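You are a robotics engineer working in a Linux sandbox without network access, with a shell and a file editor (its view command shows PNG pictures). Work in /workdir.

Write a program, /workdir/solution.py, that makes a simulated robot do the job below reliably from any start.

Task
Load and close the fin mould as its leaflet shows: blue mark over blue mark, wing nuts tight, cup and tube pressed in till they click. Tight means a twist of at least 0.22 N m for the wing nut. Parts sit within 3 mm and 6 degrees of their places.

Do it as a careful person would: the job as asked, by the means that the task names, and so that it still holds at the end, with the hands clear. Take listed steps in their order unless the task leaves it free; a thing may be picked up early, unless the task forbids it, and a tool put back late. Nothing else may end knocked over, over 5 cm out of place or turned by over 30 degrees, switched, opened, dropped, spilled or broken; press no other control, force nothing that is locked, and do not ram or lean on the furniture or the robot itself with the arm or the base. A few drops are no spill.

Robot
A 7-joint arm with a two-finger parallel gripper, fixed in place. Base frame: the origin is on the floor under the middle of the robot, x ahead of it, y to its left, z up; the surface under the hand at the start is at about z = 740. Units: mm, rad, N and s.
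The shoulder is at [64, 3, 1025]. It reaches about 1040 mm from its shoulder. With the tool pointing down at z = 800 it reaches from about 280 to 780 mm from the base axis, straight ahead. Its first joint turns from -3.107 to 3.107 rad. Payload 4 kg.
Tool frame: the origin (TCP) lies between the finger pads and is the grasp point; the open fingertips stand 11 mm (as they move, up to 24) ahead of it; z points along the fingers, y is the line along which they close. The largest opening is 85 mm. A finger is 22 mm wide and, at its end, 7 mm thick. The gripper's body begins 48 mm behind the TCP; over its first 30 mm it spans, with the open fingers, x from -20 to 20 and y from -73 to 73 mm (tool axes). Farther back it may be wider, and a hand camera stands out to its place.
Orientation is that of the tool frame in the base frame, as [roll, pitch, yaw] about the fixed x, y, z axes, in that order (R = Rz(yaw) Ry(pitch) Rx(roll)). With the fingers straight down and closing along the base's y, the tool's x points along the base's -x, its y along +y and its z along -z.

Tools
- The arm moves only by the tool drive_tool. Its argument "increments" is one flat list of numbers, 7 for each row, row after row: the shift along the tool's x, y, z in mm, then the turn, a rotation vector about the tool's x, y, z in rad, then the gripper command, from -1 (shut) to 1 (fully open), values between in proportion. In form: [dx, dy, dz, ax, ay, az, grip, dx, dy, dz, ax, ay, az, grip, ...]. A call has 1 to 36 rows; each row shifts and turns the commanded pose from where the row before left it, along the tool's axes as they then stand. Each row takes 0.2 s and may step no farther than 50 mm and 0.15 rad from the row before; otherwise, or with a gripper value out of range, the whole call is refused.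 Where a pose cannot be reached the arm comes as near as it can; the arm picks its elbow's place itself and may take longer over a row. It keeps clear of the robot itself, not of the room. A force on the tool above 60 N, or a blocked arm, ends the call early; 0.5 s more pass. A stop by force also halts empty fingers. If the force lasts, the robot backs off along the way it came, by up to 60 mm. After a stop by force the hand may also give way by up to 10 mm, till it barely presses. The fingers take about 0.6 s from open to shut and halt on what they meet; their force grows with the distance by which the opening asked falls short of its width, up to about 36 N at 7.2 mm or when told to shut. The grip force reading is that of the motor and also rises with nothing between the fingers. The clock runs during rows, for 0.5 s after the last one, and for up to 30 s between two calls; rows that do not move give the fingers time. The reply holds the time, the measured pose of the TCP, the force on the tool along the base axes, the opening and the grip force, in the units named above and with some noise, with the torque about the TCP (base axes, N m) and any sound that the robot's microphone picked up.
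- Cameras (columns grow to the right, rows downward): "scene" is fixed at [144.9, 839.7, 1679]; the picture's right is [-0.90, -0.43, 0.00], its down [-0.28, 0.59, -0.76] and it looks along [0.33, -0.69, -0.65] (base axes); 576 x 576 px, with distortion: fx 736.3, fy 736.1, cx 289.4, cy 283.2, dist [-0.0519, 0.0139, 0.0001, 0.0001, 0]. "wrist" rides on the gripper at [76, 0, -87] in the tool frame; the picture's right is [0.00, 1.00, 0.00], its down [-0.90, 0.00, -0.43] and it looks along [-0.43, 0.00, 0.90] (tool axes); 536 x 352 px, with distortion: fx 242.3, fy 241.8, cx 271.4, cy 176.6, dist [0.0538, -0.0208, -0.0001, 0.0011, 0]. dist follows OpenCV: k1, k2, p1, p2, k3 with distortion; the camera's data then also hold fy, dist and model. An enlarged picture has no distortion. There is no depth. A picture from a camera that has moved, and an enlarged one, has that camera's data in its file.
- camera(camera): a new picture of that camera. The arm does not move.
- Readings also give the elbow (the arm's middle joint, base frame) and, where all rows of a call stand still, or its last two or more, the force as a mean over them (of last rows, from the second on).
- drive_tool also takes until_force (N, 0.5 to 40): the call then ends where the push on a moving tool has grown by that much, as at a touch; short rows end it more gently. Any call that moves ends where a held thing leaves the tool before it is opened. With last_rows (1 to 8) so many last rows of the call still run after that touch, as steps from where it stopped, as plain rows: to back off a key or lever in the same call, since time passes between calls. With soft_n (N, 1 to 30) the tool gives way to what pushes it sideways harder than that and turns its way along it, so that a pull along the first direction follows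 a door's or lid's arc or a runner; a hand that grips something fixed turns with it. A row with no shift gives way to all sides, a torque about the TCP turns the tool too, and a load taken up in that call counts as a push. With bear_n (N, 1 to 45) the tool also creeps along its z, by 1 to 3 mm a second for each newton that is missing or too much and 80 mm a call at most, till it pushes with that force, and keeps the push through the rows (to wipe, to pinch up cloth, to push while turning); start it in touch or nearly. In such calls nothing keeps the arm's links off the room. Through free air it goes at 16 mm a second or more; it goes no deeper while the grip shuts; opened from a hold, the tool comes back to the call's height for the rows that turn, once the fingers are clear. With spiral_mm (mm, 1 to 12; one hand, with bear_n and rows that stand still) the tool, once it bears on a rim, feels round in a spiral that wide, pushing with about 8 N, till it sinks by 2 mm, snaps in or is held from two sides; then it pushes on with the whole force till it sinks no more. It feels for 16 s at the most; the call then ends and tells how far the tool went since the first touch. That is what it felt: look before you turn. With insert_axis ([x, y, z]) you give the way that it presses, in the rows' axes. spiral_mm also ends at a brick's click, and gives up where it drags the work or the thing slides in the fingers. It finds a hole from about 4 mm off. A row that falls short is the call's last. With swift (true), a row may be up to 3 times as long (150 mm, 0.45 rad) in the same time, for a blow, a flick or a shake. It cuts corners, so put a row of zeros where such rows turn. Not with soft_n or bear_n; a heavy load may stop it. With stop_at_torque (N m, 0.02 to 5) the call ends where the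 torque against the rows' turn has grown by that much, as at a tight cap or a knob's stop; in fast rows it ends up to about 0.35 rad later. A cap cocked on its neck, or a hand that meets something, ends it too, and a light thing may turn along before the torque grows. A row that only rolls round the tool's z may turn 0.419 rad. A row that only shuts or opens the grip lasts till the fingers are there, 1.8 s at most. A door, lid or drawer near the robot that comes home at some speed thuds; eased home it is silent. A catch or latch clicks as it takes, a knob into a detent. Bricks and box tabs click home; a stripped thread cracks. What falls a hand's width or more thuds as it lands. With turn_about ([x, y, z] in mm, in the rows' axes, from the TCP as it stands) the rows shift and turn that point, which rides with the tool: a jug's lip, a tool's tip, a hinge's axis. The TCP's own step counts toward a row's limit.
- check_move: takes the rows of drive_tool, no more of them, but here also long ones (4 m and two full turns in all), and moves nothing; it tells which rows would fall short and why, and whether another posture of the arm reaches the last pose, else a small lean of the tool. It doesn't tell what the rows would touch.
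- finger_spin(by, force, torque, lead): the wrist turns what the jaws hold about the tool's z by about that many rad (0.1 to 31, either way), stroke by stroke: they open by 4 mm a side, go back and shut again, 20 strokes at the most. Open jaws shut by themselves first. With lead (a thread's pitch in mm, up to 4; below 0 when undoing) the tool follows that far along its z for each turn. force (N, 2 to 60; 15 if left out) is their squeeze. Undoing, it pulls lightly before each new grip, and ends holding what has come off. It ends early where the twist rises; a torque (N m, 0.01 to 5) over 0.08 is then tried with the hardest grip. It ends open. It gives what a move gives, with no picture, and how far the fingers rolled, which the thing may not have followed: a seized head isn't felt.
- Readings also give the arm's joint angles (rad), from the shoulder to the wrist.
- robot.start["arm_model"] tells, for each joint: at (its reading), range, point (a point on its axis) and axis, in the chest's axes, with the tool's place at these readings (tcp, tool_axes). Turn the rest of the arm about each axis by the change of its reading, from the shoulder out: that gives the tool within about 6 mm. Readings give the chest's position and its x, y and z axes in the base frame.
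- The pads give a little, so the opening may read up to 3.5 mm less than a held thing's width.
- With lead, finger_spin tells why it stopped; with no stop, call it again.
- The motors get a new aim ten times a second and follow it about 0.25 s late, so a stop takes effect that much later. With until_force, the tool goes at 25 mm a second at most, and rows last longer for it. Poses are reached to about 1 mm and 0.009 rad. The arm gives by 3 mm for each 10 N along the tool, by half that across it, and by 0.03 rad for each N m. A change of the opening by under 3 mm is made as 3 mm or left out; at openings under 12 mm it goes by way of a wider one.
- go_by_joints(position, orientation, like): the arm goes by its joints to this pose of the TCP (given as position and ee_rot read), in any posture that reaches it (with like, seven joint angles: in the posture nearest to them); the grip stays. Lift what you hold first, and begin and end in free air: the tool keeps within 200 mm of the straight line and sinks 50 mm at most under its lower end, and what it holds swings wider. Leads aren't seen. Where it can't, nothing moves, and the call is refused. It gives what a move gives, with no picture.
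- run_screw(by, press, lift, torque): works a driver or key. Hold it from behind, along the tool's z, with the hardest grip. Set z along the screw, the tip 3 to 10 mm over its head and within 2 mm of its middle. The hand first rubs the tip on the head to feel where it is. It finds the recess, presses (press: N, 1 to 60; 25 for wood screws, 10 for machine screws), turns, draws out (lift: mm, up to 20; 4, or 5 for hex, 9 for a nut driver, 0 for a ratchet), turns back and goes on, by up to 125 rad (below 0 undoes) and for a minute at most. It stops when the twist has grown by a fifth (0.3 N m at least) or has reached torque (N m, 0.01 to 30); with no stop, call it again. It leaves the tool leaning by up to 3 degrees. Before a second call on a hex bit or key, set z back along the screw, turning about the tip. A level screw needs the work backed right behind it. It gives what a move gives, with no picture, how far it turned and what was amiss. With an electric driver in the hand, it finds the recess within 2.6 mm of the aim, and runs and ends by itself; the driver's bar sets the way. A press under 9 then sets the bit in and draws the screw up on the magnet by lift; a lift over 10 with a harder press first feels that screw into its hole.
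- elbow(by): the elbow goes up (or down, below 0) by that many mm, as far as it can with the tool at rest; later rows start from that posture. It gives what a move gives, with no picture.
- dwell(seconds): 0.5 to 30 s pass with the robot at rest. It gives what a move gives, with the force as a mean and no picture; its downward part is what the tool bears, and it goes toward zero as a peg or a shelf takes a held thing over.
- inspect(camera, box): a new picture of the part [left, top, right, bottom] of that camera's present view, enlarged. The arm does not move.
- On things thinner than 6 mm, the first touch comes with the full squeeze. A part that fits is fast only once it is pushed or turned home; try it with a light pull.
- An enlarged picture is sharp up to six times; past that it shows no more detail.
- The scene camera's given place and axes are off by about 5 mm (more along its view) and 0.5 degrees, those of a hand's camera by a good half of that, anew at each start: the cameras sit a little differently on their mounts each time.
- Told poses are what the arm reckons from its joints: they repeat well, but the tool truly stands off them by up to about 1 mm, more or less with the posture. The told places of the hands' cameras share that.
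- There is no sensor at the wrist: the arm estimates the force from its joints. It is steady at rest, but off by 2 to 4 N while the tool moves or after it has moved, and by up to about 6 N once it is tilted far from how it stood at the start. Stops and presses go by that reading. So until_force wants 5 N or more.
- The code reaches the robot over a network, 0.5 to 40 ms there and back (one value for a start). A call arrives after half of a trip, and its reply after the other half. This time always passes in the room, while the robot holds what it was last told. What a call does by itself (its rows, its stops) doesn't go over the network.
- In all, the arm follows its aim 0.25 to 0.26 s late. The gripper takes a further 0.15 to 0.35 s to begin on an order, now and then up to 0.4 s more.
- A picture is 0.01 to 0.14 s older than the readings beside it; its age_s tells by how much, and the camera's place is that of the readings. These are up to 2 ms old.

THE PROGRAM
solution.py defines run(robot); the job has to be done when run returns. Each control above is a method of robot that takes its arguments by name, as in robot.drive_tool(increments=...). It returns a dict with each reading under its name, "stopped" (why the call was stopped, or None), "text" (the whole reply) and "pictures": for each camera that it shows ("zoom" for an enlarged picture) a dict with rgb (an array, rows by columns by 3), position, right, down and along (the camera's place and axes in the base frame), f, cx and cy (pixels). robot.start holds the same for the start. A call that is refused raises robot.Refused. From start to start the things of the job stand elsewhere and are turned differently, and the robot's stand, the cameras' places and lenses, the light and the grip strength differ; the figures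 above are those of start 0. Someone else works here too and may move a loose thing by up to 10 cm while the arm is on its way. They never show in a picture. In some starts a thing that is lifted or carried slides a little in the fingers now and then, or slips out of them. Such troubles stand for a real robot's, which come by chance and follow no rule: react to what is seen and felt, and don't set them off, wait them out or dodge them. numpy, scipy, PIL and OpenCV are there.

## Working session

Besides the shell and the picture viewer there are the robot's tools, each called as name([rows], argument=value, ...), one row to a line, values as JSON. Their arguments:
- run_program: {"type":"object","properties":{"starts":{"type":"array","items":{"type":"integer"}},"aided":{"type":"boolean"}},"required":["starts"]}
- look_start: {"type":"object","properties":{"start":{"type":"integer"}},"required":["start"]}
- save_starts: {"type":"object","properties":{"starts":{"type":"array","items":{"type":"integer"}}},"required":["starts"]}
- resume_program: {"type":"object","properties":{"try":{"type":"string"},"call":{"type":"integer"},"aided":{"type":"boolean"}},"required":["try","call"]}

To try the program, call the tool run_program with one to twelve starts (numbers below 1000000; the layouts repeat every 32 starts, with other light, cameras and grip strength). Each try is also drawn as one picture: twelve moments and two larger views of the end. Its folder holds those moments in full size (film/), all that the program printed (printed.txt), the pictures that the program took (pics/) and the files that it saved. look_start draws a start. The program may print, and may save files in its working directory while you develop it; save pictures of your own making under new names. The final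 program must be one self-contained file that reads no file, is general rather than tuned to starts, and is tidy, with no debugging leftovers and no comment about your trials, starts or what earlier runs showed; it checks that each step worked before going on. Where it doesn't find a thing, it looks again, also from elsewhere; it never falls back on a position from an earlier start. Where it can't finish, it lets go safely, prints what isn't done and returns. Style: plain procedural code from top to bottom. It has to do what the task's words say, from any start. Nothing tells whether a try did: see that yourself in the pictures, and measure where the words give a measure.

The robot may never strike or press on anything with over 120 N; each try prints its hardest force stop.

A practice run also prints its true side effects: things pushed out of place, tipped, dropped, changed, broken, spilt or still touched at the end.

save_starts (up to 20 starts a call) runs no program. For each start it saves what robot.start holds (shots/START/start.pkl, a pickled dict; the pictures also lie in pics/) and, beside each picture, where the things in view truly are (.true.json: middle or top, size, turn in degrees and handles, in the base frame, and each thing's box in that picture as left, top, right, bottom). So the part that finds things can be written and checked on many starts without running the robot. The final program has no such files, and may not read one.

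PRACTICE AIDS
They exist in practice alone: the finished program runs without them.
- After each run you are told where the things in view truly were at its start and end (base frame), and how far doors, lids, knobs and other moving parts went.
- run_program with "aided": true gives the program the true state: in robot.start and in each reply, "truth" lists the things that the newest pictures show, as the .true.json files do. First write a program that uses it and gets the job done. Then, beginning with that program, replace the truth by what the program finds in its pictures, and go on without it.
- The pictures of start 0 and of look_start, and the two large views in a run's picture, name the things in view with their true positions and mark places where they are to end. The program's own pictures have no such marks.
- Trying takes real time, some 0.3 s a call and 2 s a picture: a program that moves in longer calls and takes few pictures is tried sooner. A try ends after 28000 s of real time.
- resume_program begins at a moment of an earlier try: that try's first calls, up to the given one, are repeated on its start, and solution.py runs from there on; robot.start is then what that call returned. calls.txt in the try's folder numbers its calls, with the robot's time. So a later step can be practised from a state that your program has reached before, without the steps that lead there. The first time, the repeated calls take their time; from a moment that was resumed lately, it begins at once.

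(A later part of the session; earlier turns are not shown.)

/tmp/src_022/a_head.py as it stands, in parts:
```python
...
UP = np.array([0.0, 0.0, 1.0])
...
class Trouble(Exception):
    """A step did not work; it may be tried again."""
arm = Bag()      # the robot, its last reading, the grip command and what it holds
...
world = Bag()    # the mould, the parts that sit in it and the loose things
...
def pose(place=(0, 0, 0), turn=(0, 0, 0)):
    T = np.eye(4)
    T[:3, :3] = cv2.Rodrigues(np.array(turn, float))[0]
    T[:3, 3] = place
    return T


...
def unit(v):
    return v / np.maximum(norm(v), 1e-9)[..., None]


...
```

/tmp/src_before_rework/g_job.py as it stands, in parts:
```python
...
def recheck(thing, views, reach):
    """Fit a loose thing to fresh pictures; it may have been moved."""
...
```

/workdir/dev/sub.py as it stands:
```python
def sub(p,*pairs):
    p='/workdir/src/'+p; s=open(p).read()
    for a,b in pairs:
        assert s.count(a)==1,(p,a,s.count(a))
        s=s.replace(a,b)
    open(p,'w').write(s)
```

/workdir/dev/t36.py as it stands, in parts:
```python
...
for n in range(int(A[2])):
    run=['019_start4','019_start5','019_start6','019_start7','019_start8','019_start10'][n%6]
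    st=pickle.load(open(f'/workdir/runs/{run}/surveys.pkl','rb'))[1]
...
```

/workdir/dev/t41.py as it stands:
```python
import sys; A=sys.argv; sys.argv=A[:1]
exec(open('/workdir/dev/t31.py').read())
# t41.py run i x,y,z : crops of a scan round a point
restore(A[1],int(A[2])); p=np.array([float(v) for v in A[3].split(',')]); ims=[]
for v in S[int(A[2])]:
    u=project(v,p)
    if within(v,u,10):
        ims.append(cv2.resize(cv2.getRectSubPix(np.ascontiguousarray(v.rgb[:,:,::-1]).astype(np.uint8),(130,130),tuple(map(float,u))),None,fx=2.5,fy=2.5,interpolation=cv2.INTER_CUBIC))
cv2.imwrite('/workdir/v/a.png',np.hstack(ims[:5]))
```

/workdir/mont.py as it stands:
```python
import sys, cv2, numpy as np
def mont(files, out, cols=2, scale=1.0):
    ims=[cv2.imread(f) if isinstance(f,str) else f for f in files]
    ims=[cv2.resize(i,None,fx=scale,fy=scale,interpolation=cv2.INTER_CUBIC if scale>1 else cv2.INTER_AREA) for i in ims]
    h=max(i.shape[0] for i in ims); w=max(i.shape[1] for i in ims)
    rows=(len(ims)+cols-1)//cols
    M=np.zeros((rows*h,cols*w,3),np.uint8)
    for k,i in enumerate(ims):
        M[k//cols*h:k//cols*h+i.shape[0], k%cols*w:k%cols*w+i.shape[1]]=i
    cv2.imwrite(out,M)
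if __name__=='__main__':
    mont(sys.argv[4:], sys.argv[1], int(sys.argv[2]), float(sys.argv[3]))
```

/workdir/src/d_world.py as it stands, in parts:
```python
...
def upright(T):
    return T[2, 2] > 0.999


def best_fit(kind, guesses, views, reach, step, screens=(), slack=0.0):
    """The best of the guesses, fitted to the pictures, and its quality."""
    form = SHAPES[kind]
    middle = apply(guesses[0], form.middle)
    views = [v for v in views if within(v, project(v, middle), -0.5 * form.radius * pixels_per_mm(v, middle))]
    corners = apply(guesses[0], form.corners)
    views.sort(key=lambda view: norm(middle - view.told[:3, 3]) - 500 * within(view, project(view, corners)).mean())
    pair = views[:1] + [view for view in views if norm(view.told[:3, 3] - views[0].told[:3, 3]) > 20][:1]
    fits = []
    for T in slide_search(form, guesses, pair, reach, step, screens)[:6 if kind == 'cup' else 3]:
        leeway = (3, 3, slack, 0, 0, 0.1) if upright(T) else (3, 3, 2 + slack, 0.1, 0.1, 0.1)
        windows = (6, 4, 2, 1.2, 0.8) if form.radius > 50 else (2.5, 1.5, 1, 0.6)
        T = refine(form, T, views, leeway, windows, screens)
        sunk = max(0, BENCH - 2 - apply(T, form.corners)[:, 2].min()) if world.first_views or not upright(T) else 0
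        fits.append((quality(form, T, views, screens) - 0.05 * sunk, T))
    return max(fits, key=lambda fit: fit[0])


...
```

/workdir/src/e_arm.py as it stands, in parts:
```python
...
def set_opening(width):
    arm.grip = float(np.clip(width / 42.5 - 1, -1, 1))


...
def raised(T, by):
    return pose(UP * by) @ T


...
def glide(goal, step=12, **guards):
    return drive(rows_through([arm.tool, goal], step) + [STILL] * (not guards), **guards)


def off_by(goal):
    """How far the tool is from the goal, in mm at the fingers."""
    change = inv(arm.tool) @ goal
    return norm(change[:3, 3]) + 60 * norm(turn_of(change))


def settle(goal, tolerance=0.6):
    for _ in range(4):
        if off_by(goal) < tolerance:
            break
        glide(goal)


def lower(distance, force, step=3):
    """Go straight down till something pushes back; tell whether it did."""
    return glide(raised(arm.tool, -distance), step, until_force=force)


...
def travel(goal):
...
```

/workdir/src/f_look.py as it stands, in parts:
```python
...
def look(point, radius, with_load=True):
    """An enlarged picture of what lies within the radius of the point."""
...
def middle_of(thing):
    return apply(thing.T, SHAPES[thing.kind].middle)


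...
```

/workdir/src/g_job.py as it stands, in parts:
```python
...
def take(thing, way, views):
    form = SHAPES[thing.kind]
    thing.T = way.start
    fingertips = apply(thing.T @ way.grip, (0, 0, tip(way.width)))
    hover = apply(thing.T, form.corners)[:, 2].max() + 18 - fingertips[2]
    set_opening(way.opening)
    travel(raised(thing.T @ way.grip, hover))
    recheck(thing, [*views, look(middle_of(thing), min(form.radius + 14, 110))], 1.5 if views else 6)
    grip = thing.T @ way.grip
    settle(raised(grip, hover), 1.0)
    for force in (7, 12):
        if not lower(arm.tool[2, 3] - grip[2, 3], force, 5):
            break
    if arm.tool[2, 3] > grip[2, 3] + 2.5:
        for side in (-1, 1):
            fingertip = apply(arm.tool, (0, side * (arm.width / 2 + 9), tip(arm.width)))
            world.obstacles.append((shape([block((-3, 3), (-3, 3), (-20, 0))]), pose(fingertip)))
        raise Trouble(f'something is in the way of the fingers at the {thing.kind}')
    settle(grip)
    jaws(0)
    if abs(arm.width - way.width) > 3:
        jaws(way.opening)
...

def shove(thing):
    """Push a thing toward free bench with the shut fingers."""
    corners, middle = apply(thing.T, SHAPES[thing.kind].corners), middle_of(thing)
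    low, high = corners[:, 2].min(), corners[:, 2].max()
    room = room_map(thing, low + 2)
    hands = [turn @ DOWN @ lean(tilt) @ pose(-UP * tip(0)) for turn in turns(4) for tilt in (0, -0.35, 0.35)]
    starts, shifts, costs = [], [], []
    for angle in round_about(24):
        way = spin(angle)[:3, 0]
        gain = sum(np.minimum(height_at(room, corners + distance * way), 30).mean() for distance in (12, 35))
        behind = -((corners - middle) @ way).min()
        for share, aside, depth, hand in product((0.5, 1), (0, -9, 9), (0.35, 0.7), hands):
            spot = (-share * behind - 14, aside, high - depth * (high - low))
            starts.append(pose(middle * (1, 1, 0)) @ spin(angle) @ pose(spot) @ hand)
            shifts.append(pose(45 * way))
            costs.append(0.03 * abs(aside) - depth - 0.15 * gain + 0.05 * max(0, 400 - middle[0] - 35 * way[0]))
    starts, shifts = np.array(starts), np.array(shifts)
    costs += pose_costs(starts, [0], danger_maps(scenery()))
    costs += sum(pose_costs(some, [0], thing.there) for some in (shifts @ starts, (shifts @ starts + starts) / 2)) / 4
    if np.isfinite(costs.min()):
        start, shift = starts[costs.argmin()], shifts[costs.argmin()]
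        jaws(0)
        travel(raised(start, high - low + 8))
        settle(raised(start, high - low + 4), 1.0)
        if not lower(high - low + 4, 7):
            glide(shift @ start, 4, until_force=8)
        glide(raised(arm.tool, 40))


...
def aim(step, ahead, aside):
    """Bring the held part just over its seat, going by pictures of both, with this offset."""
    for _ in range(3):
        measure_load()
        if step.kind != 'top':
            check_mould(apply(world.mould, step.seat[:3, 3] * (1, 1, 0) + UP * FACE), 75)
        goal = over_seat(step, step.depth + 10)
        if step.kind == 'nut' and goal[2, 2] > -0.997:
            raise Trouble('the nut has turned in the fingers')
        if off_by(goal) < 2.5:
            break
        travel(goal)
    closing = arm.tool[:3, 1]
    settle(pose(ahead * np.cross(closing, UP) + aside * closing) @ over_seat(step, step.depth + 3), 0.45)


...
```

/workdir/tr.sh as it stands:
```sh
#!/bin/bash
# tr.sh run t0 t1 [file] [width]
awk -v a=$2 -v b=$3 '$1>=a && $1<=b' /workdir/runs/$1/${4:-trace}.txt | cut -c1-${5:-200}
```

```bash
cd /workdir && sed -i "s/\['019_start4','019_start5','019_start6','019_start7','019_start8','019_start10'\]/['024_start4','024_start5','024_start13','023_start7','024_start8','024_start10']/" dev/t36.py; ./tr.sh 024_start4 540 625 trace 200;  ./tr.sh 024_start10 70 490 trace 190 | grep -v "lower\|fit_mould"; python3 dev/t41.py 024_start4 4 520,12,804; cp v/a.png v/b.png; ls runs/024_start10/*rech*
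```

```text
 543.6 DROP nut 18 34 [505.9,37.1,858.8 h97 t3.3] [([517.0, 11.0, 807.0], 33), ([497.0, 3.0, 803.0], 0)]
 543.6 >> At the nut: the nut was dropped
 548.7 unwind() -> None 
 568.5   fit_mould(..) -> True [472.3,94.2,740.0 h100 t0.0] q0.00 n0 #44
 603.8       recheck FAILED q0.31 n155 #45
 603.8   borne_out(nut[515.9,11.7,792.0 h72 t0.0]) -> False 
 608.3       recheck FAILED q-0.02 n91 #46
 608.3   borne_out(nut[322.6,455.7,758.3 h-58 t31.4]) -> False 
 617.4       recheck FAILED q0.30 n152 #47
 617.4   borne_out(nut[342.4,-460.5,749.7 h-92 t62.6]) -> False 
 617.4 survey() -> None cup[615.8,-9.4,757.3 h72 t87.8] tube[654.7,-147.7,750.0 h4 t0.0] block[654.5,-127.9,740.0 h-90 t0.0] bush[465.3,-64.9,739.6 h33 t0.0] bush[629.0,144.4,739.6 h-43 t0.0] dowel[52
 622.9   fit_mould(..,..) -> True [473.0,93.9,740.0 h101 t0.0] q0.77 n398 #48
 622.9 find_in_seat(nut) -> None q0.10 n154 #49
 622.9 >> At the nut: no nut is to be seen
  71.6 DROP core 2 27 [413.1,89.6,812.7 h-56 t0.4] [([422.0, 77.0, 756.0], 6)]
  71.6 >> At the core: the core was dropped
  84.2 unwind() -> None 
 119.1     recheck(core[400.2,119.8,740.0 h-65 t0.0],..,6,3) -> None q0.77 n129 #4
 119.1   borne_out(core[400.2,119.8,740.0 h-65 t0.0]) -> True 
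 119.1 survey() -> None top[531.7,300.8,740.0 h-30 t0.0] cup[596.9,-115.3,758.8 h-52 t89.0] tube[667.4,-130.8,750.0 h5 t0.0] block[665.9,-111.2,740.0 h-86 t0.0] nut[678.4,149.5,740.0 h-46 t0
 123.0 find_in_seat(core) -> None q0.34 n94 #6
 128.4 recheck(core[402.2,120.2,744.0 h-68 t0.0],..,6,3) -> None q0.77 n129 #7
 128.4 plan_move(core[402.6,120.1,744.9 h-67 t0.0],..,False,0) -> way(c1.00 w56 o70 pick[413.6,94.3,774.4 h-67 t0.0] place[539.1,23.4,795.0 h89 t0.0]) 
 130.9     recheck FAILED q0.44 n122 #8
 130.9 >> At the core: the core is not where it was
 143.4 unwind() -> None 
 171.3     recheck(core[400.3,120.8,740.0 h-67 t0.0],..,6,3) -> None q0.79 n128 #10
 171.3   borne_out(core[400.3,120.8,740.0 h-67 t0.0]) -> True 
 171.3 survey() -> None top[531.1,301.7,740.0 h-30 t0.0] cup[596.8,-112.7,757.1 h-47 t88.9] tube[667.5,-129.6,750.0 h3 t0.0] block[665.9,-109.5,740.0 h-86 t0.0] nut[678.6,150.6,740.0 h-47 t0
 175.3 find_in_seat(core) -> None q0.38 n94 #12
 180.9 recheck(core[402.5,120.0,744.5 h-67 t0.0],..,6,3) -> None q0.73 n129 #13
 180.9 plan_move(core[402.7,120.3,744.6 h-67 t0.0],..,False,4) -> way(c1.80 w56 o70 pick[414.4,92.6,774.0 h-67 t7.5] place[552.4,-247.3,769.4 h-45 t7.5]) VIA
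 185.2     recheck FAILED q0.48 n127 #14
 185.2 >> At the core: the core is not where it was
 197.2 unwind() -> None 
 226.4     recheck(core[401.7,119.5,741.9 h-65 t5.8],..,6,3) -> None q0.86 n133 #16
 226.4   borne_out(core[401.7,119.5,741.9 h-65 t5.8]) -> True 
 226.4 survey() -> None top[531.2,302.0,740.0 h-30 t0.0] cup[597.0,-113.0,756.4 h-53 t89.4] tube[667.4,-129.7,750.0 h-0 t0.0] block[666.0,-109.8,740.0 h-86 t0.0] nut[678.8,150.6,740.0 h-46 t
 230.6 find_in_seat(core) -> None q0.26 n133 #18
 235.2 recheck(core[402.2,119.4,742.8 h-65 t5.5],..,6,3) -> None q0.87 n133 #19
 235.2 plan_move(core[402.3,119.6,742.6 h-65 t6.2],..,False,0) -> way(c1.09 w56 o70 pick[412.3,97.0,774.9 h115 t6.2] place[539.0,23.4,795.0 h-91 t0.0]) 
 242.8   recheck(core[402.3,119.6,742.6 h-65 t6.2],..,1.50) -> None q0.88 n122 #20
 251.2   measure_load() -> None [27.03 -0.41 29.04] z[ 0. -0. -1.] x[-1.  0. -0.] w55.7 q0.83 n93 #21
 252.3 take(core[402.3,119.6,742.6 h-65 t6.2],way(c1.09 w56 o70 pick[412.3,97.0,774.9 h115 t6.2] place[539.0,23.4,795.0 h-91 t0.0]),..) -> None [412.1,97.1,798.0 h115 t5.9] F[0.2, -0.2, -0.2
 263.6   measure_load() -> None [27.04 -0.5  28.96] z[-0. -0. -1.] x[-1.  0.  0.] w55.7 q0.84 n92 #22
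 267.6 aim(core,0,0) -> None 
 269.5 sink(core) -> True left 0.5
 273.5   !! out of reach, approached as far as the arm can: row 1 [538.2,22.6,824.9 h-92 t0.1] F[0.9, 1.1, -0.5] Tz-0.12 w64.4 q[ 0.4  0.8 -1.3]
 276.8 find_in_seat(core) -> [537.9,-5.2,766.0 h88 t1.0] dz 0.5 proud 1.0 q0.87 n98 #25
 276.8 >> The core is in place.
 276.8 plan_move(top[531.2,302.0,740.0 h-30 t0.0],..,False,0) -> way(c0.21 w18 o32 pick[532.9,301.0,788.5 h-30 t0.0] place[538.6,43.6,822.5 h88 t0.0]) 
 280.0   recheck(top[531.2,302.0,740.0 h-30 t0.0],..,6) -> None q0.83 n236 #26
 288.9   measure_load() -> None [-2.34 -0.25 48.12] z[-0.    0.01 -1.  ] x[ 1. -0. -0.] w18.1 q0.81 n179 #27
 290.2 take(top[531.2,302.0,740.0 h-30 t0.0],way(c0.21 w18 o32 pick[532.9,301.0,788.5 h-30 t0.0] place[538.6,43.6,822.5 h88 t0.0]),..) -> None [533.3,299.9,818.7 h-30 t0.3] F[0.4, 0.1, -6.2]
 295.7 DROP top 8 21 [468.2,161.6,855.2 h38 t2.2] [([464.0, 192.0, 782.0], 21)]
 295.7 >> At the top: the top was dropped
 303.5 unwind() -> None 
 342.4     recheck(top[467.5,183.5,759.7 h29 t21.0],..,6,3) -> None q0.87 n449 #29
 342.4   borne_out(top[467.5,183.5,759.7 h29 t21.0]) -> True 
 342.4 survey() -> None cup[596.8,-115.1,759.6 h72 t88.9] tube[667.3,-130.7,750.0 h1 t0.0] block[666.2,-111.3,740.0 h-86 t0.0] nut[678.3,149.8,740.0 h-45 t0.0] nut[737.9,-55.3,740.0 h136 t0.
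 347.0 find_in_seat(top) -> None q0.23 n449 #31
 351.3 recheck(top[468.0,184.0,760.1 h29 t21.4],..,6,3) -> None q0.86 n396 #32
 351.3 plan_move(top[468.5,184.4,760.3 h29 t21.1],..,False,0) -> way(c0.40 w18 o32 pick[461.8,200.6,805.6 h29 t21.1] place[538.7,43.8,822.5 h88 t0.0]) 
 353.9   recheck(top[468.5,184.4,760.3 h29 t21.1],..,1.50) -> None q0.84 n228 #33
 356.9 >> At the top: something is in the way of the fingers at the top
 366.3 unwind() -> None 
 383.2 survey() -> None cup[596.1,-113.1,759.7 h102 t88.8] tube[667.1,-129.8,750.0 h2 t0.0] block[665.6,-109.7,740.0 h-86 t0.0] nut[678.6,150.4,740.0 h-46 t0.0] nut[737.4,-54.0,740.0 h136 t0
 389.5 find_in_seat(top) -> None q0.32 n376 #36
 393.0 recheck(top[468.7,184.7,760.4 h29 t20.8],..,6,3) -> None q0.88 n430 #37
 393.0 plan_move(top[468.7,184.8,760.4 h29 t21.3],..,False,4) -> NOWAY 
 411.9 shove(top[468.7,184.8,760.4 h29 t21.3]) -> None [478.6,139.7,850.0 h15 t0.2] F[0.2, -0.2, 0.6] Tz-0.15 w0.0 q[0.2 0.8 0.1]
 411.9 >> At the top: the top cannot be gripped where it is
 420.3 unwind() -> None 
 458.8     recheck(top[462.4,198.3,757.4 h28 t17.0],..,6,3) -> None q0.80 n439 #39
 458.8   borne_out(top[462.4,198.3,757.4 h28 t17.0]) -> True 
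 458.8 survey() -> None cup[596.9,-113.2,757.0 h104 t88.5] tube[667.4,-130.0,750.0 h1 t0.0] block[665.8,-110.1,740.0 h-86 t0.0] nut[678.3,150.8,740.0 h-46 t0.0] nut[737.6,-54.5,740.0 h137 t0
 463.2 find_in_seat(top) -> None q0.19 n396 #41
 466.8 recheck(top[462.9,198.3,759.2 h28 t18.1],..,6,3) -> None q0.87 n438 #42
 466.8 plan_move(top[462.4,198.2,758.4 h28 t18.3],..,False,0) -> NOWAY 
 484.9 shove(top[462.4,198.2,758.4 h28 t18.3]) -> None [544.9,181.7,825.2 h75 t0.5] F[0.6, 0.8, 0.6] Tz-0.06 w0.0 q[0.  0.8 1. ]
 484.9 >> At the top: the top cannot be gripped where it is
runs/024_start10/o001_recheck.jpg
runs/024_start10/o004_recheck.jpg
runs/024_start10/o007_recheck.jpg
runs/024_start10/o008_recheck_failed.jpg
runs/024_start10/o010_recheck.jpg
runs/024_start10/o013_recheck.jpg
runs/024_start10/o014_recheck_failed.jpg
runs/024_start10/o016_recheck.jpg
runs/024_start10/o019_recheck.jpg
runs/024_start10/o020_recheck.jpg
runs/024_start10/o026_recheck.jpg
runs/024_start10/o029_recheck.jpg
runs/024_start10/o032_recheck.jpg
runs/024_start10/o033_recheck.jpg
runs/024_start10/o037_recheck.jpg
runs/024_start10/o039_recheck.jpg
runs/024_start10/o042_recheck.jpg
runs/024_start10/o044_recheck.jpg
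```

```bash
cd /workdir && ./tr.sh 024_start10 351 358 detail 200; python3 mont.py v/a.png 3 0.9 runs/024_start4/o045* runs/024_start10/o007* runs/024_start10/o008* runs/024_start10/o032* runs/024_start10/o033* v/b.png
```

```text
 351.3 examine/travel [456.8,245.8,918.3 h15 t0.1] F[0.1, -0.2, 0.0] Tz-0.08 w85.1 q[ 0.2  1.  -0.2] g0.0 
 353.9 take/travel [461.4,200.5,849.1 h29 t21.2] F[0.0, 0.6, -1.1] Tz-0.11 w31.9 q[ 0.4  0.8 -0.3] g0.0 
 355.7 take/lower/glide [460.8,200.2,830.1 h29 t21.1] F[-0.2, 0.6, 2.6] Tz-0.11 w31.9 q[ 0.4  0.8 -0.3] g0.1 stopped in row 6: the force on the tool changed by as much a
 356.9 take/lower/glide [460.9,200.8,828.9 h29 t20.7] F[-0.7, 1.7, 3.4] Tz-0.14 w32.5 q[ 0.4  0.8 -0.3] g0.0 stopped in row 3: the force on the tool changed by as much a
```

View /workdir/v/a.png

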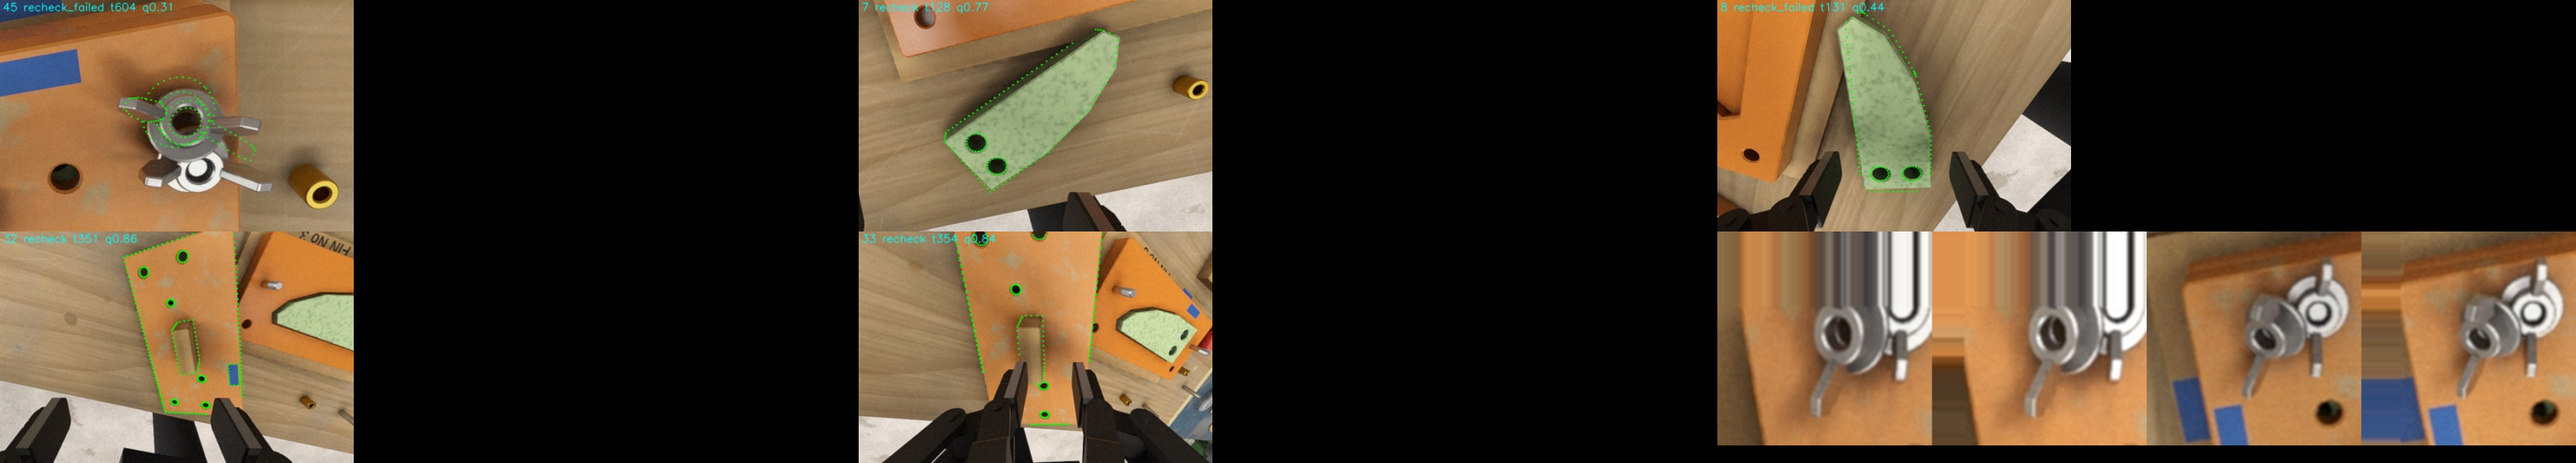

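```bash
cd /workdir && cat > /tmp/e4.py <<'EOF'
exec(open('/workdir/dev/sub.py').read())
sub('d_world.py',
('''        leeway = (3, 3, slack, 0, 0, 0.1) if upright(T) else (3, 3, 2 + slack, 0.1, 0.1, 0.1)
''','''        true = upright(T) and not (kind in ('core', 'top') and slack > 2)
        leeway = (3, 3, slack, 0, 0, 0.1) if true else (3, 3, 2 + slack, 0.1, 0.1, 0.1)
'''.replace('true','plumb')))
sub('g_job.py',
('''    set_opening(way.opening)
    travel(raised(thing.T @ way.grip, hover))
    recheck(thing, [*views, look(middle_of(thing), min(form.radius + 14, 110))], 1.5 if views else 6)
    grip = thing.T @ way.grip
    settle(raised(grip, hover), 1.0)
    for force in (7, 12):
        if not lower(arm.tool[2, 3] - grip[2, 3], force, 5):
            break
''','''    closing = (thing.T @ way.grip)[:3, 1]
    back = pose(hover * np.cross(closing, unit(np.cross(UP, closing))))
    set_opening(way.opening)
    travel(back @ thing.T @ way.grip)
    recheck(thing, [*views, look(middle_of(thing), min(form.radius + 14, 110))], 1.5 if views else 6)
    grip = thing.T @ way.grip
    settle(back @ grip, 1.0)
    for force in (7, 12):
        if not glide(grip, 5, until_force=force):
            break
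'''),
('''            shove(thing)
''','''            shove(thing)
            world.obstacles = []
'''))
EOF
python3 /tmp/e4.py; ./build.sh dev/trace.py dev/collect.py; ./tr.sh 024_start5 570 700 trace 170 | grep -v "lower\|fit_mould"; for r in runs/024*; do grep -c unwind $r/trace.txt; grep -c '>> At' $r/trace.txt; done | paste - -; grep -h '!!' runs/024*/trace.txt | grep -v "stops so far\|snap\|torque grew\|can: row 1 \["
```

```text
1740 solution.py
 570.2 take(nut[521.6,-259.0,740.0 h-76 t0.0],way(c1.47 w15 o29 pick[521.6,-259.0,769.1 h-76 t0.0] place[639.7,-30.8,821.1 h113 t0.0]),..) -> None [522.6,-258.5,792.4 h-7
 575.1 DROP nut 6 49 [540.8,-222.3,800.4 h-46 t0.6] [([663.0, 155.0, 803.0], 0), ([536.0, -230.0, 751.0], 0)]
 575.1 >> At the nut: the nut was dropped
 585.1 unwind() -> None 
 631.5     recheck(nut[536.6,-229.3,740.0 h122 t0.0],..,6,3) -> None q0.74 n152 #47
 631.5   borne_out(nut[536.6,-229.3,740.0 h122 t0.0]) -> True 
 631.5 survey() -> None cup[452.7,-292.3,754.9 h15 t88.2] tube[660.0,-252.0,750.0 h8 t0.0] block[659.0,-232.0,740.0 h-87 t0.0] bush[584.0,-291.6,739.6 h-50 t0.0] bush[540
 635.0 find_in_seat(nut) -> None q0.11 n153 #49
 639.8 recheck(nut[535.9,-229.7,740.7 h122 t0.0],..,6,3) -> None q0.75 n154 #50
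 639.8 plan_move(nut[535.9,-229.6,740.9 h122 t0.0],..,True,0) -> way(c1.45 w15 o29 pick[535.9,-229.6,770.0 h-58 t0.0] place[640.2,-29.8,821.1 h113 t0.0]) 
 642.5   recheck(nut[535.9,-229.6,740.9 h122 t0.0],..,1.50) -> None q0.65 n153 #51
 649.9   measure_load() -> None [ 0.64  0.07 29.77] z[ 0.  0. -1.] x[-1.  0. -0.] w15.2 q0.58 n109 #52
 651.1 take(nut[535.9,-229.6,740.9 h122 t0.0],way(c1.45 w15 o29 pick[535.9,-229.6,770.0 h-58 t0.0] place[640.2,-29.8,821.1 h113 t0.0]),..) -> None [536.7,-229.6,793.7 h-5
 661.0   measure_load() -> None [ 1.31  0.29 29.66] z[-0.08 -0.   -1.  ] x[-1.   -0.01  0.08] w15.2 q0.60 n111 #53
 661.0 >> At the nut: the nut has turned in the fingers
 671.6   measure_load() -> None [ 0.64  0.14 29.77] z[ 0.  0. -1.] x[-1.    0.01 -0.  ] w15.2 q0.57 n110 #55
 677.0 put_down([535.9,-229.8,740.9 h122 t0.0]) -> None 
 687.1 unwind() -> None 
8	8
7	6
7	6
10	9
8	7
7	6
1097.4 !! stopped in row 6: the held thing left the tool; the commanded pose is now the measured one [596.6,31.8,837.7 h-1 t1.3] F[-0.3, 0.3, 0.0] Tz0.04 w0.0 q[0.3 1.  0.1]
```

```bash
cd /workdir && cat > /tmp/e5.py <<'EOF'
exec(open('/workdir/dev/sub.py').read())
sub('g_job.py',
('''        if step.kind == 'nut' and goal[2, 2] > -0.997:
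            raise Trouble('the nut has turned in the fingers')
        if off_by(goal) < 2.5:
            break
        travel(goal)
''','''        if off_by(goal) < 2.5:
            break
        travel(goal)
    if step.kind == 'nut' and goal[2, 2] > -0.997:
        raise Trouble('the nut has turned in the fingers')
'''))
EOF
python3 /tmp/e5.py; ./build.sh dev/trace.py dev/collect.py
```

```text
1740 solution.py
```

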